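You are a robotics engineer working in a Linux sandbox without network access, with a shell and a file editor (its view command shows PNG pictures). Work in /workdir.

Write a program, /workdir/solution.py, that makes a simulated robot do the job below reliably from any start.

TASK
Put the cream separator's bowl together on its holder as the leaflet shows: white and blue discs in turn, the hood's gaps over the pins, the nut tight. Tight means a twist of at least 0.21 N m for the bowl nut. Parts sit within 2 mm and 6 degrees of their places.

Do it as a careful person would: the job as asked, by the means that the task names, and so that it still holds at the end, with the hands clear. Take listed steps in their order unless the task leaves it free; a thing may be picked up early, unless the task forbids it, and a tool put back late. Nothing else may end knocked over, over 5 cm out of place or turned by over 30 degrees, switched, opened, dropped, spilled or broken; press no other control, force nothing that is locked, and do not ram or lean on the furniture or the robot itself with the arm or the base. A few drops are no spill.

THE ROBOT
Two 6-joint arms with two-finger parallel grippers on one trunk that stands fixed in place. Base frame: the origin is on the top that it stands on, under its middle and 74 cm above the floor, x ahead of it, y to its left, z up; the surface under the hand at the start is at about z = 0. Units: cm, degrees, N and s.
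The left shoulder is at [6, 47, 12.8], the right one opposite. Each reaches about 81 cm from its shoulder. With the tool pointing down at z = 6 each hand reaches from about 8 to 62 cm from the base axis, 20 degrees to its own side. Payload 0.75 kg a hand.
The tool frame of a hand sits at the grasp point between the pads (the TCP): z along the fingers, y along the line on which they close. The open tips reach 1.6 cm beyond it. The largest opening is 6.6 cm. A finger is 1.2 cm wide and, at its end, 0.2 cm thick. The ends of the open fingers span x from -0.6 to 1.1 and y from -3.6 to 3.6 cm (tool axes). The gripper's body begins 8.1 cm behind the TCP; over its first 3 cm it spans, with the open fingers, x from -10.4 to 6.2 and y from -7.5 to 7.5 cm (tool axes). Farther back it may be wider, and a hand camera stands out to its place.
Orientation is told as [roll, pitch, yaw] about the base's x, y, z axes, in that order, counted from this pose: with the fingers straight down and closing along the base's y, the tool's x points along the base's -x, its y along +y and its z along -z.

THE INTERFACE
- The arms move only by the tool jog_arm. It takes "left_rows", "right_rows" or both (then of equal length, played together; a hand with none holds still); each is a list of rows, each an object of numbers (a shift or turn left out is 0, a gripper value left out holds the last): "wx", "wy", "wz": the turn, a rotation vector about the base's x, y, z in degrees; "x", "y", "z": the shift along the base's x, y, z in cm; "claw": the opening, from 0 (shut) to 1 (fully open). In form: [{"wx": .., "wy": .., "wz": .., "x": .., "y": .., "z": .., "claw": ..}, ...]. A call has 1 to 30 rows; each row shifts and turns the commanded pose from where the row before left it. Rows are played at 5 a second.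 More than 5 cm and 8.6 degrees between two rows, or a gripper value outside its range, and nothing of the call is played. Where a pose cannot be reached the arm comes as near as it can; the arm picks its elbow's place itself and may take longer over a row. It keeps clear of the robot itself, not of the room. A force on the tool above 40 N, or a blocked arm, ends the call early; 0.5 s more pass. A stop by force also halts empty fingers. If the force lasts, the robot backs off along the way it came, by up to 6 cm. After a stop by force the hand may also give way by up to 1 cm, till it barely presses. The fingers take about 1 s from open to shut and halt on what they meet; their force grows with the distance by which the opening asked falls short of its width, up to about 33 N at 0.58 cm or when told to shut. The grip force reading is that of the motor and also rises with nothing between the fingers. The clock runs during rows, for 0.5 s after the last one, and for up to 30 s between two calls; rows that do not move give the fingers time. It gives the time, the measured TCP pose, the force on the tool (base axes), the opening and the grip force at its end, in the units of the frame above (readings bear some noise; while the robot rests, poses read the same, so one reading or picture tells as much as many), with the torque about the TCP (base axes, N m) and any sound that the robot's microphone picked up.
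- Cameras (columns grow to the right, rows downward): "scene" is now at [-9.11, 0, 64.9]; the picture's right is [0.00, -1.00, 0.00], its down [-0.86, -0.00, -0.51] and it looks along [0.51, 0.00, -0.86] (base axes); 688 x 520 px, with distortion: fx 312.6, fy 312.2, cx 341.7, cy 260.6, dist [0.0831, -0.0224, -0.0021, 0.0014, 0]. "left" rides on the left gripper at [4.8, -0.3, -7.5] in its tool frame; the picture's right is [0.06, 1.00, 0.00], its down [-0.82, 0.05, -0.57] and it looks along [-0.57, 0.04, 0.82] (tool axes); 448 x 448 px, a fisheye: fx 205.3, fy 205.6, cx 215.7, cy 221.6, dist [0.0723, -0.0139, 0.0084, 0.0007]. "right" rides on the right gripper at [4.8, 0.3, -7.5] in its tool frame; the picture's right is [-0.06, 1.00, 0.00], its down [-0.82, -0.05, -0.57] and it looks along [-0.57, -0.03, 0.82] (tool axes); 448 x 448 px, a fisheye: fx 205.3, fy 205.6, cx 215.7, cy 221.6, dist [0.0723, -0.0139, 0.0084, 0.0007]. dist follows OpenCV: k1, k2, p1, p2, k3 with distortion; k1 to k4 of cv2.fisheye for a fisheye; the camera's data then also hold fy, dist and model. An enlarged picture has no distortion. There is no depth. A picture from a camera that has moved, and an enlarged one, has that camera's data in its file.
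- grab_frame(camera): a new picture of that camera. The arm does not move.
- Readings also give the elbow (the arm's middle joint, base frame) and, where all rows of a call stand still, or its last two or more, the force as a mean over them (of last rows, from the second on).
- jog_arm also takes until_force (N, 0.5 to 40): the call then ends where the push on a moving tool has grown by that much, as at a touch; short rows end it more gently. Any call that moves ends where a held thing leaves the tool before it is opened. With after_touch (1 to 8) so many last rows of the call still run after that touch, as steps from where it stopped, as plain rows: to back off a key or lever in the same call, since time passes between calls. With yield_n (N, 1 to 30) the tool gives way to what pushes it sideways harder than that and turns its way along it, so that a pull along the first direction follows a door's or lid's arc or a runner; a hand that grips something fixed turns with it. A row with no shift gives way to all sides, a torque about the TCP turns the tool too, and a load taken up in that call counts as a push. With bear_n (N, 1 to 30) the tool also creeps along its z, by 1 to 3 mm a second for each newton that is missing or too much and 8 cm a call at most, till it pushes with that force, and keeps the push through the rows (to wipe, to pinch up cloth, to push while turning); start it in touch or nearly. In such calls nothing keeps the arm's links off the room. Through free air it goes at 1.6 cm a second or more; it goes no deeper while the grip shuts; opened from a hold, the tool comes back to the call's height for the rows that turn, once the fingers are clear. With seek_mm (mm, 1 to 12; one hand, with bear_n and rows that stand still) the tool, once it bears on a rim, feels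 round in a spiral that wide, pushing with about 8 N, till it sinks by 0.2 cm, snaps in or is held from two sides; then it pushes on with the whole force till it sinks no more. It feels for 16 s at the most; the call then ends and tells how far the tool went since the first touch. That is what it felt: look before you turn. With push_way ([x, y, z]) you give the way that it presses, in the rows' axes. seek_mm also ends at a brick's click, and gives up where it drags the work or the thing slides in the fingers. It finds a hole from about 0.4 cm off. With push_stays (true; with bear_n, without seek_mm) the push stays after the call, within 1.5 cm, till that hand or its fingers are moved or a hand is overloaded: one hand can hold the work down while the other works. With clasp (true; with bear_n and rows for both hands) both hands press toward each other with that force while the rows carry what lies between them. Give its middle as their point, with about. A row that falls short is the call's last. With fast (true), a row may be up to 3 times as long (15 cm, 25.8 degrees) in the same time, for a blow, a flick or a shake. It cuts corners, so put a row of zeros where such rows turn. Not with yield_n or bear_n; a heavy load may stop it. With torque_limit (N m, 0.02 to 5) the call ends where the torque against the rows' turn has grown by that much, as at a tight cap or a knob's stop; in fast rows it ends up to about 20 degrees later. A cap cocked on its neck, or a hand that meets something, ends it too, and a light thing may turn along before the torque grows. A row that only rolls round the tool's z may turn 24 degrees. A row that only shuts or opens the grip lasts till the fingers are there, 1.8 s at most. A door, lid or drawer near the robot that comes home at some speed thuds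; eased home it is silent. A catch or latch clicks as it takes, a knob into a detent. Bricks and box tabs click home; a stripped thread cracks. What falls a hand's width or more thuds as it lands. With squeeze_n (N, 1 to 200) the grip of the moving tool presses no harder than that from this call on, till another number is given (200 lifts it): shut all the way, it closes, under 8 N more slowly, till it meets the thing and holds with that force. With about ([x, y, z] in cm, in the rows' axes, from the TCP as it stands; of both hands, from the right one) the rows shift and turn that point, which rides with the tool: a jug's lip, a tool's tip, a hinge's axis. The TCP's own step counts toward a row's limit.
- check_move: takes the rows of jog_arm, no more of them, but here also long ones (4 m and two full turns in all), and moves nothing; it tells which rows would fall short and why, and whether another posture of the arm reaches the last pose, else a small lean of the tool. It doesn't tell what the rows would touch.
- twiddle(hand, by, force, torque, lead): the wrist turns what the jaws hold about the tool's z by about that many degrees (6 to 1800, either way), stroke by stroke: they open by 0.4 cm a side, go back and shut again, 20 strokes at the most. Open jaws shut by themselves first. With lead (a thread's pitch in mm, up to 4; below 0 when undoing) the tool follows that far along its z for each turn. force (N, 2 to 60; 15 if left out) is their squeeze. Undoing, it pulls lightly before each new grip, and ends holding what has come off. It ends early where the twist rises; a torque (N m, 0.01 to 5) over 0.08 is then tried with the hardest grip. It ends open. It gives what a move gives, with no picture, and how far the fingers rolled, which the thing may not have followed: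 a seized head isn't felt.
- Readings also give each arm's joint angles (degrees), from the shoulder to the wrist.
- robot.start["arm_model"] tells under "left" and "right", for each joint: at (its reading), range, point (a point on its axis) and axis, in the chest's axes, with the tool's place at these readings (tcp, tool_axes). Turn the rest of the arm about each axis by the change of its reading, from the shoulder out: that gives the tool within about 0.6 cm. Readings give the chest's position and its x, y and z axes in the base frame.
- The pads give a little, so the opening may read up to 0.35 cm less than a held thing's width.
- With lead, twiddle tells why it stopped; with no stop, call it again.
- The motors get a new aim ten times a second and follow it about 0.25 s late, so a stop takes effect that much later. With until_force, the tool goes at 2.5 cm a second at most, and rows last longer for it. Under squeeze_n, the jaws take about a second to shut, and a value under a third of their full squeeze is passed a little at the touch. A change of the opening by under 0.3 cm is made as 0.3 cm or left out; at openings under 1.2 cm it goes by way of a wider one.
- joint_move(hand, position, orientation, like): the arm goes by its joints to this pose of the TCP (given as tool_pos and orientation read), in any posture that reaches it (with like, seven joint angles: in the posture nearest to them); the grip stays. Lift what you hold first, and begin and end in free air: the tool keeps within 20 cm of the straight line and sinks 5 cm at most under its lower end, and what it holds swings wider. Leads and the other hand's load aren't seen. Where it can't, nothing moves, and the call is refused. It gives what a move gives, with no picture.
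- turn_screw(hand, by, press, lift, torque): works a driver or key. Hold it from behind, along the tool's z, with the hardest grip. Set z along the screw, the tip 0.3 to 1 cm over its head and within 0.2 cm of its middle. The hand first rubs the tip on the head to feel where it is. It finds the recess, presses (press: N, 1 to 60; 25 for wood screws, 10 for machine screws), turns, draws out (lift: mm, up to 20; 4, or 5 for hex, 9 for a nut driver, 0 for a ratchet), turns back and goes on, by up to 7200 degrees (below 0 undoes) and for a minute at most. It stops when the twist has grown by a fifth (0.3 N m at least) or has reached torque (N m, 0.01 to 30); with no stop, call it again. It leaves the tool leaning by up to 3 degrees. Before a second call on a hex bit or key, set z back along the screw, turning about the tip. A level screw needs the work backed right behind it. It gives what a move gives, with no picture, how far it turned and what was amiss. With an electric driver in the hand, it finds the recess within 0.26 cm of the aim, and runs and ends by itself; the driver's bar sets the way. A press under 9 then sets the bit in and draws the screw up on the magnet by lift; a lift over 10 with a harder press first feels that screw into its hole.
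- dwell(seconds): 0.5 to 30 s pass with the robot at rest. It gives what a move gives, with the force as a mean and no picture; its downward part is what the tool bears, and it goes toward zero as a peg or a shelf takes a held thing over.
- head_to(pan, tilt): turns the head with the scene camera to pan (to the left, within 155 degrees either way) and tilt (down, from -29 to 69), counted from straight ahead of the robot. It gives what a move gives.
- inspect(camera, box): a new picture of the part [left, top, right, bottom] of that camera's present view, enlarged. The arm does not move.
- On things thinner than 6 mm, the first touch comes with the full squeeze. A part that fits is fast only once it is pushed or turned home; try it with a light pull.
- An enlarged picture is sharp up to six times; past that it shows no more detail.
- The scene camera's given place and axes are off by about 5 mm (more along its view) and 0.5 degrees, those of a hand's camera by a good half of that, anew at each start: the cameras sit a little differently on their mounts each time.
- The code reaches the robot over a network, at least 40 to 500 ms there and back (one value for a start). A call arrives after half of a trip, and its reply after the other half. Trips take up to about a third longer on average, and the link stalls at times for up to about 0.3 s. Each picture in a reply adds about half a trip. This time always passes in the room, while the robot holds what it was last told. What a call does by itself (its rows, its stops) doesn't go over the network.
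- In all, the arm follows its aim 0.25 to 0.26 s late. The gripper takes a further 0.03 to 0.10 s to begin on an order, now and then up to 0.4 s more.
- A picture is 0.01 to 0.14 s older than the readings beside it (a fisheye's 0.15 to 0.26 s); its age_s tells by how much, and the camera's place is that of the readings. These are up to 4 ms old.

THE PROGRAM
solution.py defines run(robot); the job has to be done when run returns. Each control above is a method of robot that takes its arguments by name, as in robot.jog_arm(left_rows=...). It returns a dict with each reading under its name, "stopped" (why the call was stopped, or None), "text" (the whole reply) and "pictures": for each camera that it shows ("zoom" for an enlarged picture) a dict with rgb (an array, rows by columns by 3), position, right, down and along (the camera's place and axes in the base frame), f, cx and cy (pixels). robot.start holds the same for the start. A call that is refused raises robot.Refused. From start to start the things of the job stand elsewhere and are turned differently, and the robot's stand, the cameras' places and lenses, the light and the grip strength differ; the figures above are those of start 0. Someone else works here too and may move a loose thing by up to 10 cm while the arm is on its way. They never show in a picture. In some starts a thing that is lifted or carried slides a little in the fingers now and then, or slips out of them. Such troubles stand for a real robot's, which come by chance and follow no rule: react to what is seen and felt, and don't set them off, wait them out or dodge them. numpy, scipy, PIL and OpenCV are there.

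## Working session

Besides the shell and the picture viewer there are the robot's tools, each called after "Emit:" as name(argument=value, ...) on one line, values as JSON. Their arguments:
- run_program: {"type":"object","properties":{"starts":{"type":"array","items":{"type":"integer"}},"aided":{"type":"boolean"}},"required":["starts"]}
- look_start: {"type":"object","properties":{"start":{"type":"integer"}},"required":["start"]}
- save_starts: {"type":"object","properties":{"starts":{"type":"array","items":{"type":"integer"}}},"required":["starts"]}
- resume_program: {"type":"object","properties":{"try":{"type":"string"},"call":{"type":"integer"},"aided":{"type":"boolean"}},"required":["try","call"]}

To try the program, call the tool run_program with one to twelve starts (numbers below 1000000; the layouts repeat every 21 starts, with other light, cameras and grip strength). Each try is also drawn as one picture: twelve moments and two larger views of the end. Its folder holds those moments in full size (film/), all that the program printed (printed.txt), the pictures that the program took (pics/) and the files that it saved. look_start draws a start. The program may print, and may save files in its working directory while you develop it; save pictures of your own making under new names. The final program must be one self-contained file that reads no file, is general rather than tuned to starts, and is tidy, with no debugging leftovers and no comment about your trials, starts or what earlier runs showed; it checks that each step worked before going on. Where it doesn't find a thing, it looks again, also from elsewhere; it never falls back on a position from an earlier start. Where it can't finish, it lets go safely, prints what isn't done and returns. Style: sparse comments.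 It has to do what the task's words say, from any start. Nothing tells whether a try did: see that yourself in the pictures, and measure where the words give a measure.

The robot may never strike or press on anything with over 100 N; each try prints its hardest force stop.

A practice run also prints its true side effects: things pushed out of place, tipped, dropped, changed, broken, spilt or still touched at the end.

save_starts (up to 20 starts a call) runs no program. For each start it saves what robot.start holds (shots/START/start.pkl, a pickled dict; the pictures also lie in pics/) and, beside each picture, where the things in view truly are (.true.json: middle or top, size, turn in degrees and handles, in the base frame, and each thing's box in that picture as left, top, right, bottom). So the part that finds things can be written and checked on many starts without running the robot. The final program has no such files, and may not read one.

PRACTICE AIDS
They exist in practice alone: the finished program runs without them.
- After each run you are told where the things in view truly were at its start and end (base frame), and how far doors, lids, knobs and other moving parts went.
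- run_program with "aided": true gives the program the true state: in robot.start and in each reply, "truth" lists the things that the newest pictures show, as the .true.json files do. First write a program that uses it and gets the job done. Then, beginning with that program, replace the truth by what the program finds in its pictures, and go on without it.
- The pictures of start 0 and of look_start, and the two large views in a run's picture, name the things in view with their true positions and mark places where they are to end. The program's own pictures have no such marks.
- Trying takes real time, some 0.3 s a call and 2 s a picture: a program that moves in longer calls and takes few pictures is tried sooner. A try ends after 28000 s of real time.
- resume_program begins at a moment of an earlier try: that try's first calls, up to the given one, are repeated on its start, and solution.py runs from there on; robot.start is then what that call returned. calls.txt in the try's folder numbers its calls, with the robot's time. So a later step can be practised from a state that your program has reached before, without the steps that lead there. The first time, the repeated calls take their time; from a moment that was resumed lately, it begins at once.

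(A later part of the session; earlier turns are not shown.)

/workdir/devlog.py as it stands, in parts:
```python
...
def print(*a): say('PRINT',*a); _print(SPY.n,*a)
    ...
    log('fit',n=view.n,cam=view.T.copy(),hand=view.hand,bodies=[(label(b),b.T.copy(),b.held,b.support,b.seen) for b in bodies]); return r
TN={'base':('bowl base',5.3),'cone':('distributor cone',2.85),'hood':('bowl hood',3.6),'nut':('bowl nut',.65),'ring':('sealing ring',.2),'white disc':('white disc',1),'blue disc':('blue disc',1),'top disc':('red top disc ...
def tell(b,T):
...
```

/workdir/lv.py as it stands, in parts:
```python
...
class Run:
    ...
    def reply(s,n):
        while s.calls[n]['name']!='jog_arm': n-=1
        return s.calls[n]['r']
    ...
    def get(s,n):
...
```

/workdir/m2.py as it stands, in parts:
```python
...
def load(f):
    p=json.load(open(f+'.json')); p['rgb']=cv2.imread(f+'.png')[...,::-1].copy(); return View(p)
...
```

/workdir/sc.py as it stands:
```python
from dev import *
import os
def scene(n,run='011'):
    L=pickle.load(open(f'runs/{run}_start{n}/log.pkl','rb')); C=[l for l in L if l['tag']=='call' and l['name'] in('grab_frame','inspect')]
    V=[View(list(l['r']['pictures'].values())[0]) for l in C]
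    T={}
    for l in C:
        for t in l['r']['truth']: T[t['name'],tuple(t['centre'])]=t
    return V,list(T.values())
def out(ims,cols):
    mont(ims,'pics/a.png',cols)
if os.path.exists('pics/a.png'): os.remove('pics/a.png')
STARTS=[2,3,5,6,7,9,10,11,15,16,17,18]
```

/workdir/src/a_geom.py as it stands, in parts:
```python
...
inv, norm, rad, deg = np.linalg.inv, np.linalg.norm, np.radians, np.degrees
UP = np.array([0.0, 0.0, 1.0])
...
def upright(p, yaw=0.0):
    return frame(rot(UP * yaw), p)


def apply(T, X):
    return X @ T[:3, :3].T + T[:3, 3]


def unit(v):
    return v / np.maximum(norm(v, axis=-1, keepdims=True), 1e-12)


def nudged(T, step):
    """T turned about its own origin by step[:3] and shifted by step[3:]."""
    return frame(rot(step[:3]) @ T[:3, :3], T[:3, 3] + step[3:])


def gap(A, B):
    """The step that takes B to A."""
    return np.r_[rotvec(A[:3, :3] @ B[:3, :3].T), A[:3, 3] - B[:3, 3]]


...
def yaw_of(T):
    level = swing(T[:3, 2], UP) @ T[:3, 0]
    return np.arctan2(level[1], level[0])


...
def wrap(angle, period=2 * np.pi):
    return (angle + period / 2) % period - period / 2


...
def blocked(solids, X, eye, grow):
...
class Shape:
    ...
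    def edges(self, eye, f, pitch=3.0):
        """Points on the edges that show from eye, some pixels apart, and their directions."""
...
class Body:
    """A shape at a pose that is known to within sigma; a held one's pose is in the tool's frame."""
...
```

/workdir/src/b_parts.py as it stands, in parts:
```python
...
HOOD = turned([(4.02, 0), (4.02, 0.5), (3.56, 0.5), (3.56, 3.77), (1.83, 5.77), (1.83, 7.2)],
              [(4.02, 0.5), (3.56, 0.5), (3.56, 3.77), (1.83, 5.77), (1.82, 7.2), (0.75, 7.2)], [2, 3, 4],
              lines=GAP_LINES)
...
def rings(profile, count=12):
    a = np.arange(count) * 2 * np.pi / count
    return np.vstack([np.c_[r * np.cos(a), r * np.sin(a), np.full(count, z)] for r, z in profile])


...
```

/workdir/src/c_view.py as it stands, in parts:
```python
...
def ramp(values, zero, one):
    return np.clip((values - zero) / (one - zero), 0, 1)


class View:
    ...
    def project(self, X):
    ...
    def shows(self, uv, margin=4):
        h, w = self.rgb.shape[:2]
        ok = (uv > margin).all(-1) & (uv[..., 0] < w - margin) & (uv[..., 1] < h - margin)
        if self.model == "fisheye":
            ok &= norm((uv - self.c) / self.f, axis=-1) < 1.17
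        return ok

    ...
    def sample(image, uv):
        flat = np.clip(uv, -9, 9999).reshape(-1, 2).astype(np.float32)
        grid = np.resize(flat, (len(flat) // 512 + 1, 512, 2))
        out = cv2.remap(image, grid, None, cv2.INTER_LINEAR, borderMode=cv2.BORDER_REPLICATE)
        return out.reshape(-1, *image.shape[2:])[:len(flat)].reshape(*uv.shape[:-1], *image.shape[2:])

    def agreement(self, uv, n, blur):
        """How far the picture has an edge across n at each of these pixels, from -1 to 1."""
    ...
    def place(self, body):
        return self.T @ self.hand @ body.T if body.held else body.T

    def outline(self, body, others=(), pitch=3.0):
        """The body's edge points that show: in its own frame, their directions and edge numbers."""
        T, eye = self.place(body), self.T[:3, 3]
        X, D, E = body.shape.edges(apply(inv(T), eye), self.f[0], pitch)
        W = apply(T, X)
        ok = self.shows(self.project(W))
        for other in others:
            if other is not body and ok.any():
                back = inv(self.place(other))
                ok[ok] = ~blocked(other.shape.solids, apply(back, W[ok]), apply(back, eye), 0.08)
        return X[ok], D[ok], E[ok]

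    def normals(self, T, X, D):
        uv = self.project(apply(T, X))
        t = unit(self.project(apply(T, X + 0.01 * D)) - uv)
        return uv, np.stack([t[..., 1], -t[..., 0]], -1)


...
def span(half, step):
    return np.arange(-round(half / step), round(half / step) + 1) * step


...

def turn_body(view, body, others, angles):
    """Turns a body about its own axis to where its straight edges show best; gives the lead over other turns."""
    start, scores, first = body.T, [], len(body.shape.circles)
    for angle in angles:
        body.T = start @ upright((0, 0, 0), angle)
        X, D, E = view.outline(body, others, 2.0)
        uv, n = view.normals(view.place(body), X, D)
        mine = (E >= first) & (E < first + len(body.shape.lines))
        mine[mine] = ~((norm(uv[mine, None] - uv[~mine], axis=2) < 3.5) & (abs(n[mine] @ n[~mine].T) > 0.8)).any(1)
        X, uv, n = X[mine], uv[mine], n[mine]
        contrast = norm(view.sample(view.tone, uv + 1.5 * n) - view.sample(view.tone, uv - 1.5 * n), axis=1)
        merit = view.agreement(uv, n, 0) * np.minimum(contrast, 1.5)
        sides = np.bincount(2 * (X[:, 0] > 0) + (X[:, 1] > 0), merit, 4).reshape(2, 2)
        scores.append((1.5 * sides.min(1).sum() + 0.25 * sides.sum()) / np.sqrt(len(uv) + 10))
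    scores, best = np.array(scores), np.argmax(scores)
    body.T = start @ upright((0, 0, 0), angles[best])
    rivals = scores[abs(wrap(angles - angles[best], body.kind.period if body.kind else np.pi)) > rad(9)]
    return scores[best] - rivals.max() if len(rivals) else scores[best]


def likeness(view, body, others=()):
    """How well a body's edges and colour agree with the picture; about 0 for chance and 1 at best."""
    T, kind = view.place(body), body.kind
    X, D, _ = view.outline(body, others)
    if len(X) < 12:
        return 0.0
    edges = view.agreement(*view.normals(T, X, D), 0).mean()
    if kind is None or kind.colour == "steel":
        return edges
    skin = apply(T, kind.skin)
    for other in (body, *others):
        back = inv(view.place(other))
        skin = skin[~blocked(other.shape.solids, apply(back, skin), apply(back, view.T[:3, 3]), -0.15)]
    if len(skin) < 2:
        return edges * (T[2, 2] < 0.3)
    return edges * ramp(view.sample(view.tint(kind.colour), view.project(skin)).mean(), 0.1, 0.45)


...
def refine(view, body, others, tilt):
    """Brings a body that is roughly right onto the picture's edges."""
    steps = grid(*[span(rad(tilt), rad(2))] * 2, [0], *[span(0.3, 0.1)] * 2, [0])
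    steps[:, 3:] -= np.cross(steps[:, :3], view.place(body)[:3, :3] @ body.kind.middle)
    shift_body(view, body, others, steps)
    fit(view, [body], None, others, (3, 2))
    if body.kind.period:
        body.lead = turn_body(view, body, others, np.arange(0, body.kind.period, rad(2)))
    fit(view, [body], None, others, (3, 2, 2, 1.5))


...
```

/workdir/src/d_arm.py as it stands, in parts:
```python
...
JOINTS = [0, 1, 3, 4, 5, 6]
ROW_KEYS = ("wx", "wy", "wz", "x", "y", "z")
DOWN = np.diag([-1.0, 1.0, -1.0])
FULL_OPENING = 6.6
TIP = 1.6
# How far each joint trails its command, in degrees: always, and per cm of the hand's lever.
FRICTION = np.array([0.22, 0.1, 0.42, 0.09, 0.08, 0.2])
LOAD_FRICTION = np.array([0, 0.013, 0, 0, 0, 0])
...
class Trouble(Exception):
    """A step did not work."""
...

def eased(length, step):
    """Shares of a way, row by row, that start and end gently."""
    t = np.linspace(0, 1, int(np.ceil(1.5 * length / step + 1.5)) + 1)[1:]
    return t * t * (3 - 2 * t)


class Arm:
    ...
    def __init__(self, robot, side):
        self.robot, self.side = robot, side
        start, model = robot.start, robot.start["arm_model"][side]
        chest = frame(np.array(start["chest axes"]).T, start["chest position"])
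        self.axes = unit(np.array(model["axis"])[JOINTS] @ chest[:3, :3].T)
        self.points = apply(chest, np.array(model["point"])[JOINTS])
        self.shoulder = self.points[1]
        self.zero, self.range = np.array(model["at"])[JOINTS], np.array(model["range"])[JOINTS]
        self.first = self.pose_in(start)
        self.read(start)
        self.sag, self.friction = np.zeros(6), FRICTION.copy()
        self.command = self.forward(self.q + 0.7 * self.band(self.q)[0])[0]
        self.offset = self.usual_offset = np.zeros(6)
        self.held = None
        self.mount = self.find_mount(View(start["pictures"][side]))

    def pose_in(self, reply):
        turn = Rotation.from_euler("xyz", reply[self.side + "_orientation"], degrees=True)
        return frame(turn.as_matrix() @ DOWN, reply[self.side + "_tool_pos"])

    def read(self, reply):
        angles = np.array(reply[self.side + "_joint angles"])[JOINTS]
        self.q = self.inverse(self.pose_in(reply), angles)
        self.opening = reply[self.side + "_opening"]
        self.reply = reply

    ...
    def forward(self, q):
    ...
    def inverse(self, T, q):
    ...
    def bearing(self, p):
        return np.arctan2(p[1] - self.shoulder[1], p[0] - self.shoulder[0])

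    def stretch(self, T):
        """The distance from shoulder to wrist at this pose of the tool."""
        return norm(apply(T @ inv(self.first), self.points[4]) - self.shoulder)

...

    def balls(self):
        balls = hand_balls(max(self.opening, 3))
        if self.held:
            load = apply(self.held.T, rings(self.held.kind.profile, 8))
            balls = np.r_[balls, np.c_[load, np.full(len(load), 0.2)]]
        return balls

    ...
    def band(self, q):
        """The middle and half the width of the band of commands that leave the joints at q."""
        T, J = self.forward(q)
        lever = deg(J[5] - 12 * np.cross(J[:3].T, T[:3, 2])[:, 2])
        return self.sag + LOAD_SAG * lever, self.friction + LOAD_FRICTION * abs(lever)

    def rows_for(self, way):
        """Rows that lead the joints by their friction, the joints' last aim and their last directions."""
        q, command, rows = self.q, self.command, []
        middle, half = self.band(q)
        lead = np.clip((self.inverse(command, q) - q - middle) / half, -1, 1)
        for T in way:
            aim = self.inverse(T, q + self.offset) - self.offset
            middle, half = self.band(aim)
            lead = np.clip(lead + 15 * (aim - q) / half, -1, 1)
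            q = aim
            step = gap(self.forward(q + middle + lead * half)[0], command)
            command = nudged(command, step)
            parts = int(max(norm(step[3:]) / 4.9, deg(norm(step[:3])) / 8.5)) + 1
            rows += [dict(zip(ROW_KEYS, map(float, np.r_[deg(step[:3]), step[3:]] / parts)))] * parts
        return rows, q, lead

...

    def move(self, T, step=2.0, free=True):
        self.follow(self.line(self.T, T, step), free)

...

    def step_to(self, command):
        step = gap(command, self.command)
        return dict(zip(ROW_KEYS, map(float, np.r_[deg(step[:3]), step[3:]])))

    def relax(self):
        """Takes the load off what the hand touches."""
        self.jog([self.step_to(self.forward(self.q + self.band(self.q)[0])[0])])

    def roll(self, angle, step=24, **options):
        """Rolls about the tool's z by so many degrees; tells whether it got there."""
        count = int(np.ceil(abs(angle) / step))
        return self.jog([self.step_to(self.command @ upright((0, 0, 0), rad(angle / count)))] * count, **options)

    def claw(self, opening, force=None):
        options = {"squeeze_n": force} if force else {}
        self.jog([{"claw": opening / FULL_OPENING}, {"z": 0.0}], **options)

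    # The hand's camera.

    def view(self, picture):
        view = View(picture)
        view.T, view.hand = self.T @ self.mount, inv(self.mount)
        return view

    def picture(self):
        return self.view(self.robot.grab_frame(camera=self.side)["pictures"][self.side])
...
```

View /workdir/start0/pics/000_scene.png

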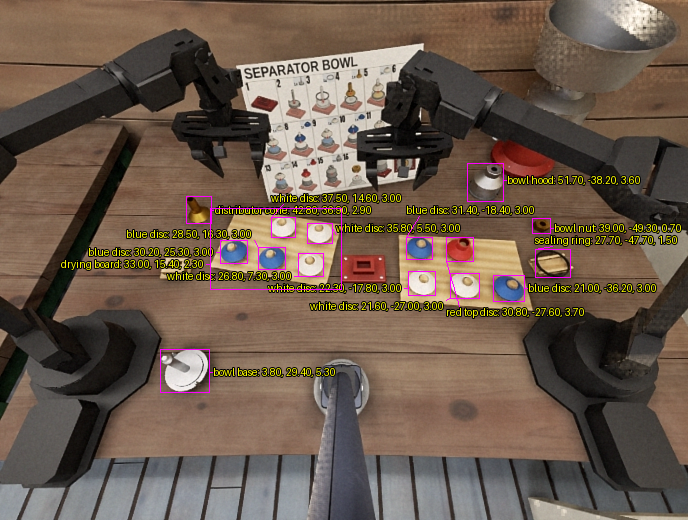

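```bash
cd /workdir && awk '$1>=0 && $1<=150' runs/014_start0/log.txt | cut -c1-260
```

```text
11 14s survey 0 [26.34 -4.91  0.  ] [('base', np.float64(0.79), array([ 3.88, 29.76, -0.08])), ('ring', np.float64(0.85), array([ 27.61, -47.77,   1.03])), ('cone', np.float64(0.82), array([43.07, 37.09, -0.19])), ('hood', np.float64(0.75), array([ 51.1 , -37.
14 37s calibrated right [ 2.56  0.04  0.81 -5.11 -2.62  2.98] [('holder', np.float64(0.91), 243), ('board', np.float64(0.92), 240), ('board', np.float64(1.0), 33)] 90.0
19 57s calibrated left [ 0.98 -0.6   0.39 -0.36 -1.59  1.17] [('holder', np.float64(0.8), 232), ('board', np.float64(0.97), 71), ('board', np.float64(0.91), 212)] 90.0
19 57s grip base left twist -33 lean 15
21 65s sight 2.5 base s0.32 L0.32 [ 0.28 31.52  0.99] y46 t0.6 true [-2.1, 30.4, 5.3] err [2.43 1.14 0.99] y47 t0
21 65s picked 3.5 None
21 65s PRINT Trying again: the base is not where it was seen
32 77s survey 0 [26.34 -4.91  0.  ] [('ring', np.float64(0.85), array([ 27.61, -47.77,   1.03])), ('cone', np.float64(0.82), array([43.07, 37.09, -0.19])), ('hood', np.float64(0.75), array([ 51.1 , -37.89,   0.32])), ('nut', np.float64(0.92), array([ 38.73, -4
32 77s grip base left twist 16 lean 15
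35 90s sight 2.5 base s0.77 L0.69 [-1.3  30.96 -0.42] y47 t0.1 true [-2.1, 30.4, 5.3] err [ 0.79  0.56 -0.42] y47 t0
35 90s grip base left twist 35 lean 15
38 95s sight 2.5 base s0.73 L0.68 [-1.16 30.91 -0.4 ] y47 t0.3 true [-2.1, 30.4, 5.3] err [ 0.92  0.52 -0.4 ] y47 t0
38 95s grip base left twist 34 lean 15
41 100s sight 0.8 base s0.73 L0.67 [-1.15 31.01 -0.36] y48 t0.4 true [-2.1, 30.4, 5.3] err [ 0.94  0.58 -0.36] y47 t0
44 106s claw 0.0 1.28 22.2
47 108s picked 1.28 ('base s0.69 L0.71 [-1.13 31.12  3.58] y47 t0.5 true [-2.0, 30.5, 9.3] err [ 0.84  0.59 -0.42] y47 t0', array([1.66, 0.03, 6.33]))
51 119s watch#50 seen 77 sup 0.74 jump 0.1 [-0.01 -0.12 -0.03] | held base s0.69 L0.63 [26.23 -5.    3.86] y90 t0.5 true [26.3, -5.0, 9.1] err [-0.04 -0.04  0.06] y90 t1
56 126s watch#56 seen 95 sup 0.76 jump 0.2 [ 0.02 -0.09  0.01] | held base s0.63 L0.59 [26.41 -4.91  3.24] y91 t0.3 true [26.5, -4.9, 8.5] err [-0.06 -0.01  0.04] y90 t0
61 133s watch#61 seen 92 sup 0.74 jump 0.2 [-0.   -0.11 -0.04] | held base s0.63 L0.59 [26.32 -4.93  3.03] y90 t0.2 true [26.4, -4.9, 8.3] err [-0.1  -0.02  0.03] y89 t0
64 136s watch#64 seen 90 sup 0.73 jump 0.1 [ 0.03 -0.11 -0.07] | held base s0.64 L0.61 [26.35 -4.91  3.19] y90 t0.3 true [26.4, -4.9, 8.5] err [-0.03 -0.02 -0.01] y89 t0
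66 139s watch#66 seen 118 sup 0.74 jump 0.2 [ 0.02 -0.09 -0.19] | held base s0.61 L0.62 [26.4  -5.06  1.31] y90 t0.1 true [26.5, -5.1, 6.7] err [-0.1   0.05 -0.09] y90 t0
66 139s lowered to 1.00: 1.31 [0.7, -1.4, 7.1]
68 144s claw 3.5 3.47 0.1
71 146s watch#70 seen 98 sup 0.80 jump 0.2 [ 0.02 -0.04 -0.21] | base s0.72 L0.61 [26.42 -4.89  1.25] y90 t0.2 true [26.4, -4.9, 6.7] err [ 0.    0.01 -0.15] y90 t0
71 146s grip ring right twist -87 lean 0
75 163s sight 2.5 ring s0.90 L0.80 [ 28.11 -48.08   0.91] y112 t0.3 true [27.7, -47.7, 1.5] err [ 0.41 -0.38 -0.39] y-79 t0
75 163s grip ring right twist 25 lean 0
77 170s sight 2.5 ring s0.87 L0.84 [ 28.24 -47.92   0.73] y112 t1.6 true [27.7, -47.7, 1.5] err [ 0.53 -0.21 -0.57] y-79 t0
77 170s grip ring right twist 24 lean 0
81 176s sight 0.8 ring s0.78 L0.84 [ 28.24 -47.74   0.92] y112 t1.5 true [27.7, -47.7, 1.5] err [ 0.54 -0.04 -0.38] y-79 t0
85 187s claw 6.0 5.53 0.0
87 189s picked 5.53 ('ring s0.78 L0.92 [ 28.51 -47.7    4.98] y112 t1.0 true [27.9, -47.6, 5.6] err [ 0.61 -0.1  -0.42] y-79 t1', array([0.1 , 0.01, 1.62]))
90 200s watch#90 seen 275 sup 0.79 jump 0.4 [-0.21  0.07  0.09] | held ring s0.80 L0.94 [26.22 -4.85 13.84] y154 t1.1 true [26.4, -5.0, 14.2] err [-0.18  0.15 -0.16] y-36 t2
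94 205s watch#94 seen 288 sup 0.78 jump 0.4 [-0.19  0.08  0.08] | held ring s0.79 L0.94 [26.48 -4.95 12.68] y154 t0.1 true [26.7, -5.1, 13.1] err [-0.22  0.15 -0.22] y-36 t0
96 209s watch#96 seen 397 sup 0.69 jump 0.5 [-0.03 -0.09  0.14] | held ring s0.79 L0.91 [26.41 -5.12  4.83] y154 t0.6 true [26.5, -5.1, 5.1] err [-0.09 -0.02 -0.07] y-36 t1
96 209s lowered to 4.70: 4.83 [1.2, 1.2, 3.4]
97 209s watch#97 seen 396 sup 0.74 jump 0.5 [-0.04 -0.11  0.13] | held ring s0.80 L0.92 [26.4  -5.14  4.82] y154 t0.6 true [26.5, -5.1, 5.1] err [-0.1  -0.04 -0.08] y-36 t1
100 213s watch#100 seen 400 sup 0.76 jump 0.5 [-0.02 -0.11  0.18] | held ring s0.83 L0.92 [26.35 -4.89  4.78] y154 t0.1 true [26.5, -4.9, 5.1] err [-0.15  0.01 -0.12] y-36 t0
102 216s watch#102 seen 421 sup 0.54 jump 0.3 [-0.03 -0.11  0.02] | held ring s0.80 L0.88 [26.48 -4.91  3.46] y154 t0.5 true [26.6, -4.9, 3.9] err [-0.12 -0.   -0.24] y-36 t0
102 216s lowered to 3.55: 3.46 [0.2, 1.4, 2.4]
104 220s claw 4.4 4.39 0.1
107 222s watch#106 seen 284 sup 0.77 jump 0.4 [-0.21  0.03  0.17] | ring s0.91 L0.98 [26.52 -4.76  3.04] y154 t1.9 true [26.6, -4.9, 3.5] err [-0.08  0.14 -0.26] y-36 t2
107 222s grip cone left twist 5 lean 20
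111 238s sight 2.5 cone s0.93 L0.78 [43.12 36.56 -0.05] y0 t0.3 true [42.8, 36.9, 2.9] err [ 0.34 -0.34 -0.1 ] y-19 t0
111 238s grip cone left twist -4 lean 20
116 245s sight 0.8 cone s0.91 L0.79 [43.05 36.58  0.05] y0 t0.7 true [42.8, 36.9, 2.9] err [ 0.28 -0.34  0.  ] y-19 t0
119 251s claw 0.0 2.06 12.3
121 253s picked 2.06 ('cone s0.94 L0.83 [42.97 36.63  3.88] y0 t0.3 true [42.7, 37.0, 6.8] err [ 0.28 -0.39 -0.07] y-19 t0', array([ 1.75, -0.01,  5.01]))
124 263s watch#124 seen 256 sup 0.73 jump 0.1 [ 0.    0.01 -0.01] | held cone s0.86 L0.79 [26.4  -5.05 13.59] y-48 t0.5 true [26.6, -5.1, 16.4] err [-0.18  0.03  0.04] y-68 t1
129 270s watch#129 seen 253 sup 0.73 jump 0.1 [-0.    0.    0.05] | held cone s0.90 L0.82 [26.31 -4.9  12.22] y-48 t0.2 true [26.5, -4.9, 15.1] err [-0.18 -0.01 -0.03] y-68 t1
134 276s watch#134 seen 259 sup 0.71 jump 0.1 [-0.    0.03  0.01] | held cone s0.86 L0.80 [26.34 -5.05 12.51] y-48 t0.1 true [26.5, -5.0, 15.4] err [-0.16 -0.05 -0.04] y-68 t1
137 279s watch#137 seen 254 sup 0.72 jump 0.1 [-0.02  0.02  0.01] | held cone s0.90 L0.81 [26.31 -4.91 12.48] y-48 t0.4 true [26.6, -4.8, 15.3] err [-0.29 -0.09  0.03] y-68 t1
142 286s watch#142 seen 255 sup 0.78 jump 0.1 [ 0.  -0.  -0.1] | held cone s0.90 L0.81 [26.38 -4.96 12.35] y-48 t0.1 true [26.5, -4.9, 15.3] err [-0.12 -0.07 -0.1 ] y-68 t1
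144 290s watch#144 seen 427 sup 0.68 jump 0.1 [ 0.03 -0.    0.01] | held cone s0.82 L0.80 [26.3  -4.85  3.8 ] y-48 t1.6 true [26.4, -4.9, 6.5] err [-0.13  0.12  0.14] y-68 t1
144 290s lowered to 3.50: 3.8 [0.2, -1.5, 1.9]
146 294s claw 4.5 4.56 0.0
149 296s watch#148 seen 373 sup 0.73 jump 0.3 [ 0.03 -0.03  0.06] | cone s0.94 L0.55 [26.32 -4.87  3.59] y-47 t0.3 true [26.4, -4.9, 6.4] err [-0.1   0.03  0.04] y-68 t0
149 296s grip white disc left twist 3 lean 20
```

```bash
cd /workdir && awk '$1>=385 && $1<=470' runs/014_start0/log.txt | cut -c1-260
```

```text
387 705s watch#387 seen 255 sup 0.84 jump 0.2 [-0.29 -0.01  0.12] | held top disc s0.92 L0.83 [26.34 -4.92 12.68] y24 t0.4 true [26.7, -4.9, 14.4] err [-0.36 -0.03 -0.02] y-70 t1
392 712s watch#392 seen 251 sup 0.87 jump 0.2 [-0.27 -0.07  0.31] | held top disc s0.90 L0.80 [26.37 -4.99 12.59] y24 t0.2 true [26.7, -5.0, 14.1] err [-0.33  0.01  0.19] y-70 t1
397 718s watch#397 seen 258 sup 0.86 jump 0.2 [-0.27 -0.01  0.13] | held top disc s0.90 L0.79 [26.33 -4.81 12.22] y24 t0.3 true [26.7, -4.8, 14.0] err [-0.37 -0.02 -0.08] y-70 t1
399 720s watch#399 seen 230 sup 0.83 jump 0.2 [-0.25 -0.02  0.07] | held top disc s0.88 L0.80 [26.32 -4.97 12.36] y24 t0.2 true [26.6, -5.0, 14.2] err [-0.27  0.03 -0.14] y-70 t1
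401 724s watch#401 seen 366 sup 0.81 jump 0.2 [-0.14 -0.07  0.12] | held top disc s0.97 L0.81 [26.42 -4.91  7.23] y24 t0.5 true [26.8, -4.9, 8.9] err [-0.36 -0.01  0.03] y-70 t1
401 724s lowered to 7.00: 7.23 [0.5, -0.1, 2.7]
403 727s claw 5 4.96 0.1
405 729s watch#405 seen 262 sup 0.85 jump 0.2 [-0.18 -0.08  0.18] | top disc s0.91 L0.73 [26.41 -4.84  6.59] y24 t0.8 true [26.7, -4.9, 8.4] err [-0.3   0.03 -0.11] y-71 t0
405 729s grip hood right twist -51 lean 30
409 738s sight 2.5 hood s0.85 L0.80 [ 52.3  -37.66  -0.13] y53 t0.9 true [51.7, -38.2, 3.6] err [ 0.54  0.55 -0.13] y53 t0
409 738s grip hood right twist -51 lean 40
415 747s sight 0.8 hood s0.90 L0.79 [ 52.24 -37.41  -0.15] y54 t1.1 true [51.7, -38.2, 3.6] err [ 0.48  0.78 -0.16] y53 t0
417 751s claw 0.0 3.64 22.6
420 753s picked 3.64 ('hood s0.80 L0.79 [ 52.07 -37.46   3.55] y68 t0.9 true [51.6, -38.2, 7.3] err [ 0.41  0.72 -0.15] y53 t0', array([4.27, 0.01, 6.19]))
424 764s watch#423 seen 206 sup 0.84 jump 0.1 [-0.58 -0.45 -0.08] | held hood s0.79 L0.76 [25.72 -5.38 13.38] y90 t0.5 true [26.3, -5.2, 16.9] err [-0.56 -0.16  0.08] y75 t2
429 772s watch#429 seen 202 sup 0.87 jump 0.1 [-0.54 -0.43 -0.07] | held hood s0.81 L0.77 [26.4  -4.81 12.33] y90 t0.2 true [27.0, -4.6, 15.8] err [-0.59 -0.22  0.13] y75 t2
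431 774s watch#431 seen 197 sup 0.85 jump 0.1 [-0.53 -0.42 -0.09] | held hood s0.79 L0.78 [26.36 -4.93 12.34] y89 t0.1 true [27.0, -4.7, 15.8] err [-0.63 -0.23  0.14] y75 t2
433 777s watch#433 seen 192 sup 0.77 jump 0.0 [-0.33 -0.41 -0.2 ] | held hood s0.81 L0.76 [26.46 -4.87  5.65] y90 t0.1 true [26.9, -4.8, 9.3] err [-0.45 -0.06 -0.05] y75 t2
433 777s lowered to 5.80: 5.65 [-0.2, 1.1, 1.5]
435 777s watch#434 seen 192 sup 0.77 jump 0.1 [-0.34 -0.42 -0.2 ] | held hood s0.83 L0.76 [26.47 -4.87  5.66] y90 t0.3 true [26.9, -4.8, 9.2] err [-0.45 -0.06  0.06] y75 t2
440 785s watch#440 seen 195 sup 0.77 jump 0.1 [-0.31 -0.38 -0.19] | held hood s0.79 L0.76 [26.33 -5.03  5.75] y90 t0.3 true [26.8, -4.9, 9.4] err [-0.46 -0.12 -0.05] y75 t2
444 790s watch#444 seen 193 sup 0.77 jump 0.1 [-0.34 -0.4  -0.12] | held hood s0.81 L0.77 [26.35 -4.89  5.93] y89 t0.4 true [26.8, -4.8, 9.5] err [-0.46 -0.11  0.03] y75 t1
448 795s watch#448 seen 191 sup 0.79 jump 0.1 [-0.31 -0.4  -0.18] | held hood s0.80 L0.77 [26.39 -4.92  5.68] y90 t0.1 true [26.8, -4.8, 9.3] err [-0.41 -0.12 -0.02] y75 t2
453 802s watch#453 seen 184 sup 0.77 jump 0.0 [-0.32 -0.41 -0.18] | held hood s0.80 L0.77 [26.31 -4.82  5.86] y90 t0.2 true [26.8, -4.7, 9.5] err [-0.49 -0.13 -0.04] y75 t2
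455 805s watch#455 seen 227 sup 0.65 jump 0.2 [-0.25 -0.41  0.13] | held hood s0.75 L0.67 [26.54 -4.94  4.75] y89 t1.3 true [27.0, -4.9, 8.1] err [-0.38 -0.08  0.25] y75 t2
455 805s lowered to 3.10: 4.75 [-2.9, -1.9, 15.8]
458 808s watch#457 seen 161 sup 0.79 jump 0.1 [-0.18 -0.4  -0.16] | held hood s0.84 L0.77 [26.27 -4.91  5.28] y90 t0.1 true [26.6, -4.8, 8.9] err [-0.33 -0.11 -0.02] y75 t2
461 812s watch#461 seen 193 sup 0.76 jump 0.1 [-0.33 -0.4  -0.14] | held hood s0.75 L0.77 [26.19 -4.91  5.87] y89 t0.2 true [26.7, -4.8, 9.5] err [-0.5  -0.12 -0.03] y75 t2
465 817s watch#465 seen 200 sup 0.73 jump 0.0 [-0.3  -0.41 -0.2 ] | held hood s0.77 L0.76 [26.37 -4.96  5.76] y90 t0.1 true [26.8, -4.8, 9.4] err [-0.43 -0.15 -0.04] y75 t2
467 821s watch#467 seen 177 sup 0.82 jump 0.2 [-0.23 -0.38 -0.18] | held hood s0.80 L0.76 [26.35 -4.79  4.4 ] y94 t0.9 true [26.7, -4.8, 8.0] err [-0.4  -0.01 -0.  ] y79 t1
467 821s lowered to 3.10: 4.4 [-3.5, -0.3, 12.6]
470 823s watch#469 seen 175 sup 0.74 jump 0.1 [-0.28 -0.44 -0.19] | held hood s0.82 L0.79 [26.18 -4.91  5.83] y90 t0.3 true [26.6, -4.8, 9.4] err [-0.43 -0.12  0.03] y75 t2
```

```bash
cd /workdir && export OMP_NUM_THREADS=1 && python3 lv.py 014_start0 4 0.9 -409 -420 -424 -435 409 420 424 435; ls -la runs/014_start0 | head; ls runs/014_start0/pics | wc -l; du -sh runs/014_start0/pics; df -h /workdir | tail -1; python3 - <<'E'
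import pickle
L=pickle.load(open('/workdir/runs/015_start3/log.pkl','rb'))
c=[l for l in L if l['tag']=='call' and l['name']=='check_move']
for l in c[:1]+c[-1:]:
    print({k:(str(v)[:900]) for k,v in l['r'].items() if k!='pictures'})
E
```

```text
total 91044
drwxr-xr-x  4 agent agent     4096 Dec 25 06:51 .
drwxr-xr-x 33 agent agent     4096 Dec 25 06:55 ..
-rw-r--r--  1 agent agent    15884 Jan  1  1970 calls.txt
drwxr-xr-x  2 agent agent     4096 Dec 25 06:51 film
-rw-r--r--  1 agent agent  1425651 Jan  1  1970 film.png
-rw-r--r--  1 agent agent 91624846 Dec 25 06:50 log.pkl
-rw-r--r--  1 agent agent    40268 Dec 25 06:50 log.txt
drwxr-xr-x  2 agent agent    20480 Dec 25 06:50 pics
-rw-r--r--  1 agent agent      412 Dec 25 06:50 printed.txt
548
85M	runs/014_start0/pics
/dev/vda        252G  3.1G   79G   4% /Traceback (most recent call last):
  File "<stdin>", line 2, in <module>
FileNotFoundError: [Errno 2] No such file or directory: '/workdir/runs/015_start3/log.pkl'
```

View /workdir/pics/a.png

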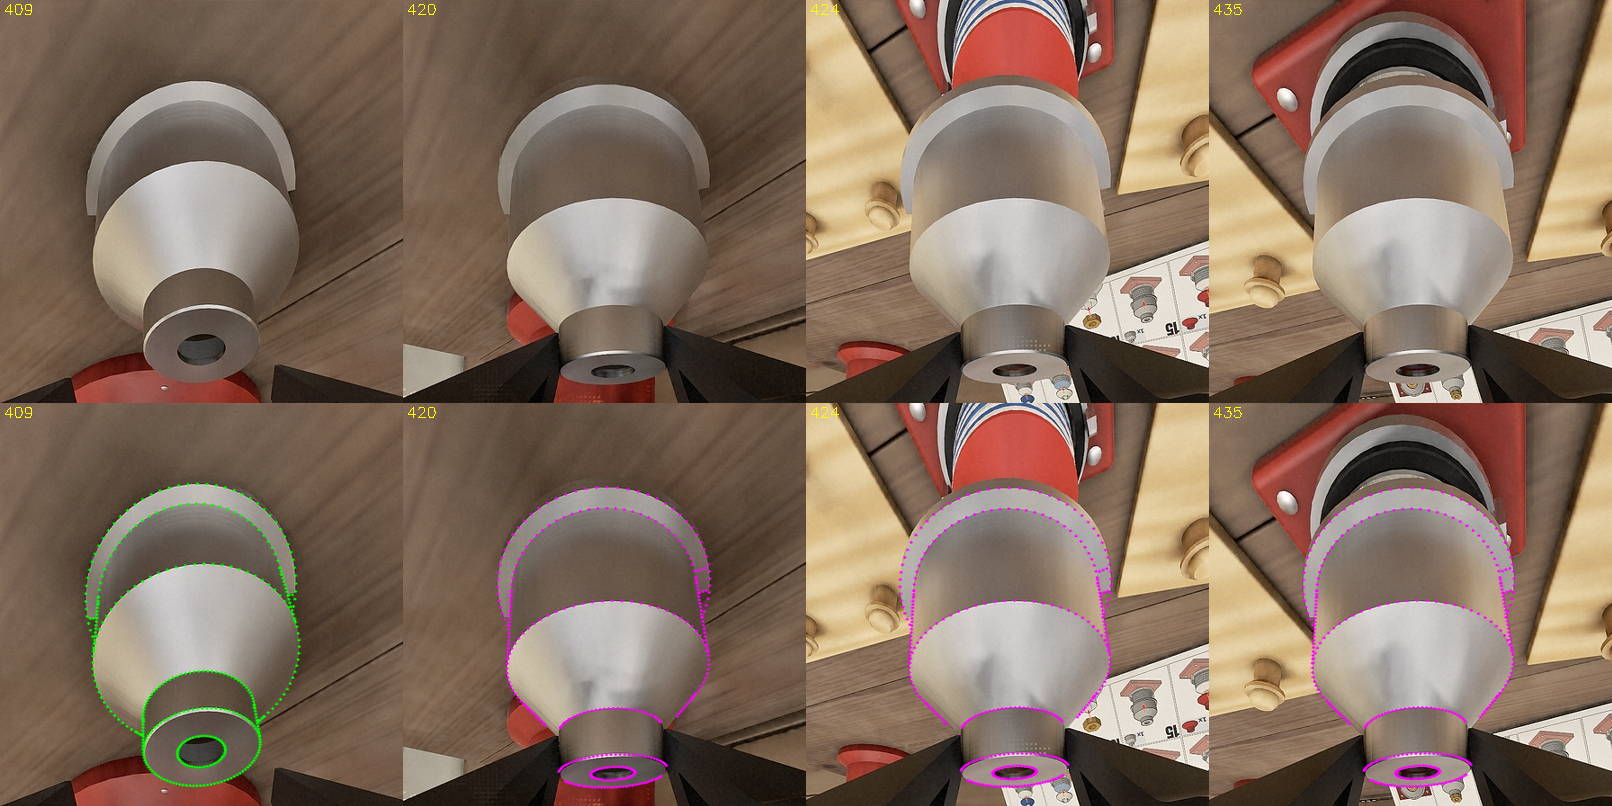

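```bash
cd /workdir && ls runs/015_start3; head -c 2500 runs/015_start3/printed.txt; cat x7.py | head -50; grep -h TEXT runs/014_start*/log.txt | cut -d' ' -f3- | sed 's/[0-9.]\+/N/g' | sort | uniq -c | sort -rn | cut -c1-420 | head -20
```

```text
calls.txt
film
film.png
pics
printed.txt
solution.py
right hand would fall short: row 25, 26, 27, 28, 29, 30 (row 25: the arm would meet the robot's body; short by 0.4 cm and 0.0 degrees; no clear posture reaches the last pose from here)
2 30 -20 ['11.6/20.1b', '13.4/21.2b', '16.4/22.2b', '17.0/20.0b', '19.4/18.8b', '26.0/21.9j6']
2 30 -10 ['12.2/18.0b', '14.6/19.8b', '17.0/21.0b', '17.0/19.5b', '18.2/18.9b', '26.0/24.7j6']
2 30 0 ['12.8/15.8b', '15.8/18.3b', '17.6/19.9b', '17.0/19.3b', '17.6/19.9b', '26.0/27.6j6']
2 30 10 ['17.6/16.7b', '16.4/16.2b', '18.2/19.0b', '17.0/19.5b', '17.0/21.0b', '26.0/30.4j6']
2 30 20 ['20.0/15.4b', '18.2/15.0b', '18.2/17.8b', '17.0/20.0b', '16.4/22.2b', '26.0/33.1j6']
8 30 -20 ['12.2/23.6b', '14.0/24.6b', '15.2/24.0b', '15.8/22.2b', '15.2/19.2b', '26.0/24.7j6']
8 30 -10 ['11.6/21.2b', '14.0/22.7b', '15.2/22.8b', '15.8/22.0b', '15.2/20.3b', '26.0/27.4j6']
8 30 0 ['11.6/19.1b', '14.0/20.7b', '15.2/21.5b', '15.2/21.5b', '15.2/21.5b', '26.0/30.1j6']
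8 30 10 ['11.6/17.0b', '14.0/18.6b', '15.2/20.3b', '15.2/21.6b', '15.2/22.7b', '26.0/32.6j6']
8 30 20 ['11.6/14.8b', '14.0/16.5b', '15.8/19.6b', '15.2/21.8b', '15.2/24.0b', '26.0/35.0j6']
[[  6.01 -47.     8.01]
 [  6.01 -47.    12.81]
 [ 16.31 -25.91  32.42]
 [ 24.7   -8.74  38.35]
 [ 28.89  -0.16  41.32]
 [ 28.76  -0.39  30.85]] [[-175.  175.]
 [-104.   70.]
 [   2.  178.]
 [-175.  175.]
 [-105.  126.]
 [-175.  175.]]


def run(robot):
    job=Job(robot); A=job.arms[1]; job.withdraw(A); first=True
    import re
    for z in (2,8):
      for bearing in (30,):
        for lean in (-20,-10,0,10,20):
            res=[]
            for twist in (0,30,60,90,120,150):
                b=rad(bearing); u=np.array([np.cos(b),np.sin(b),0]); P=lambda r:frame(heading(b+rad(twist),lean),A.shoulder*(1,1,0)+u*r+UP*z)
                rows=[A.step_to(P(26))]+[dict(x=float(-.6*u[0]),y=float(-.6*u[1]))]*29
                t=robot.check_move(right_rows=rows)['text']; m=re.search(r'rows? (\d+)',t)
                if first: print(t[:600]); first=False
                if m:
                    r=26-.6*(int(m.group(1))-1); res.append(f"{r:.1f}/{A.stretch(P(r)):.1f}"+('b' if 'body' in t else 'j'+re.search(r'joint (\d)',t).group(1) if 'joint ' in t else '?'))
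                else: res.append('ok')
            print(z,bearing,lean,res)
    print(A.points,A.range)
      7 TEXT ['left hand out of reach, approached as far as the arm can: row N (row N: joint N at its end (N is at the shoulder); short by N cm and N degrees)']
      4 TEXT ["right hand out of reach, approached as far as the arm can: row N (row N: the arm would meet the robot's body; short by N cm and N degrees)"]
```

```bash
cd /workdir && cp -r src src_014 && python3 - <<'E'
import re
p='src/d_arm.py'; s=open(p).read()
a=s.index('    def stretch(self, T):'); b=s.index('    def balls(self):')
s=s[:a]+'''    def wrist(self, T):
        """From shoulder to wrist at this pose of the tool."""
        return apply(T @ inv(self.first), self.points[4]) - self.shoulder

    def stretch(self, T):
        return norm(self.wrist(T))

    def bend(self, T):
        """The angle between forearm and tool."""
        wrist = self.wrist(T)
        rise = np.arcsin(unit(wrist)[2]) - np.arccos(min(norm(wrist) / ARM_LENGTH, 1))
        return deg(np.arccos((unit(wrist * (1, 1, 0)) * np.cos(rise) + UP * np.sin(rise)) @ T[:3, 2]))

    def twist(self, T):
        return wrap(yaw_of(T[:3, :3] @ DOWN) - self.bearing(T[:3, 3]))

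    def strain(self, T):
        """How awkward a pose is for the arm; in the hundreds where it is out of reach."""
        stretch, bend, twist = self.stretch(T), self.bend(T), deg(abs(self.twist(T)))
        return ((twist / 60) ** 2 + 0.25 * max(stretch - 55, 0) ** 2 + 0.02 * max(bend - 105, 30 - bend, 0) ** 2
                + 500 * (stretch > 59.7 or twist > 155 or bend > 122))

'''+s[b:]
a=s.index('    def rows_for(self, way):'); b=s.index('    def move(self, T, step=2.0')
s=s[:a]+'''    def commands_for(self, way):
        """Commands that lead the joints by their friction, the joints' last aim and their last directions."""
        q, commands = self.q, []
        middle, half = self.band(q)
        lead = np.clip((self.inverse(self.command, q) - q - middle) / half, -1, 1)
        for T in way:
            aim = self.inverse(T, q + self.offset) - self.offset
            middle, half = self.band(aim)
            lead = np.clip(lead + 15 * (aim - q) / half, -1, 1)
            q = aim
            commands.append(self.forward(q + middle + lead * half)[0])
        return commands, q, lead

    def idle(self):
        """The command that leaves the arm where it is, pressing on nothing."""
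        return self.forward(self.q + self.band(self.q)[0])[0]

    def reaches(self, way):
        """Whether the robot's own limits allow this way."""
        commands = self.commands_for(way[:-4:len(way) // 26 + 1] + way[-4:])[0]
        rows = [row(gap(B, A)) for A, B in zip([self.command, *commands], commands)]
        try:
            return "fall short" not in self.robot.check_move(**{self.side + "_rows": rows})["text"]
        except self.robot.Refused:
            return False

    def play(self, commands, opening=None, **options):
        """Goes through these commands; tells whether they all ran in full."""
        whole = True
        while commands:
            rows, command = [], self.command
            while commands and len(rows) < 30:
                step = gap(commands[0], command)
                parts = int(max(norm(step[3:]) / 4.9, deg(norm(step[:3])) / 8.5)) + 1
                rows.append(row(step / parts))
                command, commands = nudged(command, step / parts), commands[parts == 1:]
            if opening is not None:
                rows[0]["claw"], opening = opening / FULL_OPENING, None
            try:
                self.read(self.robot.jog_arm(**{self.side + "_rows": rows}, **options))
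            except self.robot.Refused as refusal:
                raise Trouble(f"a move was refused: {refusal}")
            self.command = command
            if self.reply["stopped"]:
                self.command = self.pose_in(self.reply)
                return False
            if "out of reach" in self.reply["text"]:
                self.command, whole = self.idle(), False
        return whole

    def follow(self, way, free=True, opening=None):
        commands, aim, lead = self.commands_for(way)
        if self.play(commands + commands[-1:], opening) and free:
            miss = np.clip(aim - self.q, -2, 2) * abs(lead)
            self.sag = np.clip(self.sag + np.where(abs(miss) > 0.5, 0.7, 0.45) * miss, -3, 3)
            self.friction = np.clip(self.friction + 0.12 * np.clip(miss, -0.3, 0.3) * lead, 0.03, 1)
        if self.reply["stopped"]:
            raise Trouble(f"the {self.side} arm was stopped: {self.reply['stopped']}")

'''+s[b:]
a=s.index('    def step_to(self, command):'); b=s.index("    # The hand's camera.")
s=s[:a]+'''    def relax(self):
        self.play([self.idle()])

    def roll(self, angle, step=8.4, **options):
        """Rolls about the tool's z by so many degrees; tells whether it got there."""
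        angles = np.linspace(0, rad(angle), int(abs(angle) / step) + 2)[1:]
        return self.play([self.command @ upright((0, 0, 0), a) for a in angles], **options)

    def claw(self, opening, force=None):
        self.play([self.command] * 2, opening, **({"squeeze_n": force} if force else {}))

'''+s[b:]
s=s.replace('TIP = 1.6\n','TIP = 1.6\nARM_LENGTH = 60.6\n')
s=s.replace('''def eased(length, step):''','''def row(step):
    values = zip(("wx", "wy", "wz", "x", "y", "z"), np.r_[deg(step[:3]), step[3:]])
    return {key: float(value) for key, value in values if abs(value) > 1e-6} or {"z": 0.0}


def eased(length, step):''').replace('ROW_KEYS = ("wx", "wy", "wz", "x", "y", "z")\n','')
s=s.replace("        self.zero, self.range = np.array(model[\"at\"])[JOINTS], np.array(model[\"range\"])[JOINTS]\n","        self.zero = np.array(model[\"at\"])[JOINTS]\n")
s=s.replace("        self.held = None\n","        self.held, self.wide = None, FULL_OPENING\n")
open(p,'w').write(s)

p='src/c_view.py'; s=open(p).read()
s=s.replace('''    def outline(self, body, others=(), pitch=3.0):
        """The body's edge points that show: in its own frame, their directions and edge numbers."""
        T, eye = self.place(body), self.T[:3, 3]
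        X, D, E = body.shape.edges(apply(inv(T), eye), self.f[0], pitch)
        W = apply(T, X)
        ok = self.shows(self.project(W))
        for other in others:
            if other is not body and ok.any():
                back = inv(self.place(other))
                ok[ok] = ~blocked(other.shape.solids, apply(back, W[ok]), apply(back, eye), 0.08)
        return X[ok], D[ok], E[ok]
''','''    def unhidden(self, W, bodies, grow):
        ok = self.shows(self.project(W))
        for body in bodies:
            if ok.any():
                back = inv(self.place(body))
                ok[ok] = ~blocked(body.shape.solids, apply(back, W[ok]), apply(back, self.T[:3, 3]), grow)
        return ok

    def outline(self, body, others=(), pitch=3.0):
        """The body's edge points that show: in its own frame, their directions and edge numbers."""
        T = self.place(body)
        X, D, E = body.shape.edges(apply(inv(T), self.T[:3, 3]), self.f[0], pitch)
        ok = self.unhidden(apply(T, X), [other for other in others if other is not body], 0.08)
        return X[ok], D[ok], E[ok]
''')
s=s.replace('''    for other in (body, *others):
        back = inv(view.place(other))
        skin = skin[~blocked(other.shape.solids, apply(back, skin), apply(back, view.T[:3, 3]), -0.15)]
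    if len(skin) < 2:''','''    skin = skin[view.unhidden(skin, (body, *others), -0.15)]
    if len(skin) < 2:''')
a=s.index('def turn_body('); b=s.index('def likeness(')
s=s[:a]+'''def lines_shown(view, body, others):
    """How well a body's straight edges show, on both sides of its x axis."""
    X, D, E = view.outline(body, others, 2.0)
    uv, n = view.normals(view.place(body), X, D)
    first = len(body.shape.circles)
    mine = (E >= first) & (E < first + len(body.shape.lines))
    mine[mine] = ~((norm(uv[mine, None] - uv[~mine], axis=2) < 3.5) & (abs(n[mine] @ n[~mine].T) > 0.8)).any(1)
    X, uv, n = X[mine], uv[mine], n[mine]
    contrast = norm(view.sample(view.tone, uv + 1.5 * n) - view.sample(view.tone, uv - 1.5 * n), axis=1)
    merit = view.agreement(uv, n, 0) * np.minimum(contrast, 1.5)
    sides = np.bincount(2 * (X[:, 0] > 0) + (X[:, 1] > 0), merit, 4).reshape(2, 2)
    return (1.5 * sides.min(1).sum() + 0.25 * sides.sum()) / np.sqrt(len(uv) + 10)


def gaps_shown(view, hood, others, angles):
    """For each turn of the hood, how far its flange's colour breaks off where the gaps would be."""
    W = apply(view.place(hood), rings([(3.82, 0.5)], 360))
    seen = view.unhidden(W + 0.15 * view.place(hood)[:3, 2], [hood, *others], 0.08)
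    if seen.sum() < 50:
        return 0.0
    around, tone = rad(np.flatnonzero(seen)), view.sample(view.tone, view.project(W[seen]))
    usual = np.median(tone[abs(wrap(around[:, None] - around)).argsort(1)[:, :50]], axis=1)
    odd = ramp(norm(tone - usual, axis=1), 0.6, 1.8) - 0.4
    return 0.4 * (abs(wrap(around - angles[:, None], np.pi)) < rad(6.8)) @ odd


def turn_body(view, body, others, angles):
    """Turns a body about its own axis by the angle at which it shows best."""
    turned = [Body(body.shape, body.T @ upright((0, 0, 0), angle), held=body.held) for angle in angles]
    others = [other for other in others if other is not body]
    scores = np.array([lines_shown(view, b, others) for b in turned])
    if body.shape is HOOD:
        scores += gaps_shown(view, body, others, angles)
    body.T = turned[np.argmax(scores - 0.01 * abs(angles))].T


'''+s[b:]
s=s.replace("        body.lead = turn_body(view, body, others, np.arange(0, body.kind.period, rad(2)))","        turn_body(view, body, others, span(body.kind.period / 2, rad(2)))")
open(p,'w').write(s)
E
cat > t18.py <<'E'
from lv import *
R=Run('014_start0')
for n in (409,420,424,435):
    v,B,c=R.get(n); h=[b for b in B if b.kind and b.kind.name=='hood'][-1]
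    ang=span(np.pi/2,rad(1)); y0=deg(yaw_of(v.place(h)))
    e=np.array([lines_shown(v,Body(h.shape,h.T@upright((0,0,0),a),held=h.held),c) for a in ang]); g=gaps_shown(v,h,c,ang)
    t=[t for t in v.truth if t['name']=='bowl hood'][0]['yaw']
    print(n,'true',t,'edge',y0+deg(ang[e.argmax()]),e.max(),'gap',y0+deg(ang[g.argmax()]),g.max(),'sum',y0+deg(ang[(e+g).argmax()]))
    k=abs(wrap(ang+rad(y0-t),np.pi))<rad(20); print(e[k][::2]); print(g[k][::2])
from t17 import Fake
E
sed -i '$d' t18.py; python3 t18.py
```

```text
409 true 53.0 edge 52.75210386243824 0.40753652042147154 gap 51.75210386243824 0.9600000381469727 sum 52.75210386243824
[-0.19 -0.23 -0.07  0.18 -0.09 -0.37 -0.51 -0.25 -0.86 -0.05  0.31 -0.73 -0.6  -0.87 -0.23 -0.48 -0.02  0.1  -0.23 -0.15]
[-2.08 -2.08 -2.08 -1.68 -0.88 -0.32  0.    0.32  0.64  0.96  0.48  0.1  -0.05 -0.35 -0.67 -0.99 -1.31 -1.74 -2.02 -2.08]
420 true 53.0 edge 53.759932188535004 0.3828027996485243 gap 61.759932188535004 2.4435123562812806 sum 61.759932188535004
[-0.09 -0.08 -0.29  0.01 -0.11 -0.12 -0.37 -0.18 -0.28 -0.42  0.38 -0.05 -0.13 -0.04  0.01 -0.07 -0.08  0.29 -0.04 -0.03]
[-2.04 -1.87 -1.62 -1.3  -0.98 -0.66 -0.34 -0.12  0.24  0.72  1.2   1.67  2.09  2.33  2.44  2.01  1.48  0.75 -0.04 -0.69]
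424 true 75.0 edge 89.55941963825104 0.21305520735378874 gap 76.55941963825104 1.440000057220459 sum 76.55941963825104
[-0.04 -0.09 -0.16 -0.07 -0.36 -0.76 -0.33 -0.46 -0.22 -0.13  0.09 -0.7  -0.67 -0.04 -0.01 -0.19 -0.19  0.21 -0.15 -0.07]
[-1.23 -1.03 -0.73 -0.52 -0.35 -0.24 -0.17 -0.06  0.24  0.72  1.2   1.39  1.09  0.77  0.45 -0.35 -1.15 -1.95 -2.08 -2.08]
435 true 75.0 edge 89.52304926530142 0.22902156165873075 gap 76.52304926530142 1.440000057220459 sum 75.52304926530142
[-0.08 -0.05 -0.05 -0.29 -0.51 -0.28 -0.2  -0.39 -0.18 -0.14  0.1  -0.56 -0.8  -0.08  0.   -0.03 -0.22  0.23 -0.06 -0.09]
[-2.08 -2.08 -1.92 -1.6  -1.28 -0.96 -0.64 -0.32  0.24  0.72  1.2   1.28  0.96  0.64  0.32 -0.46 -1.26 -2.05 -2.05 -2.05]
```

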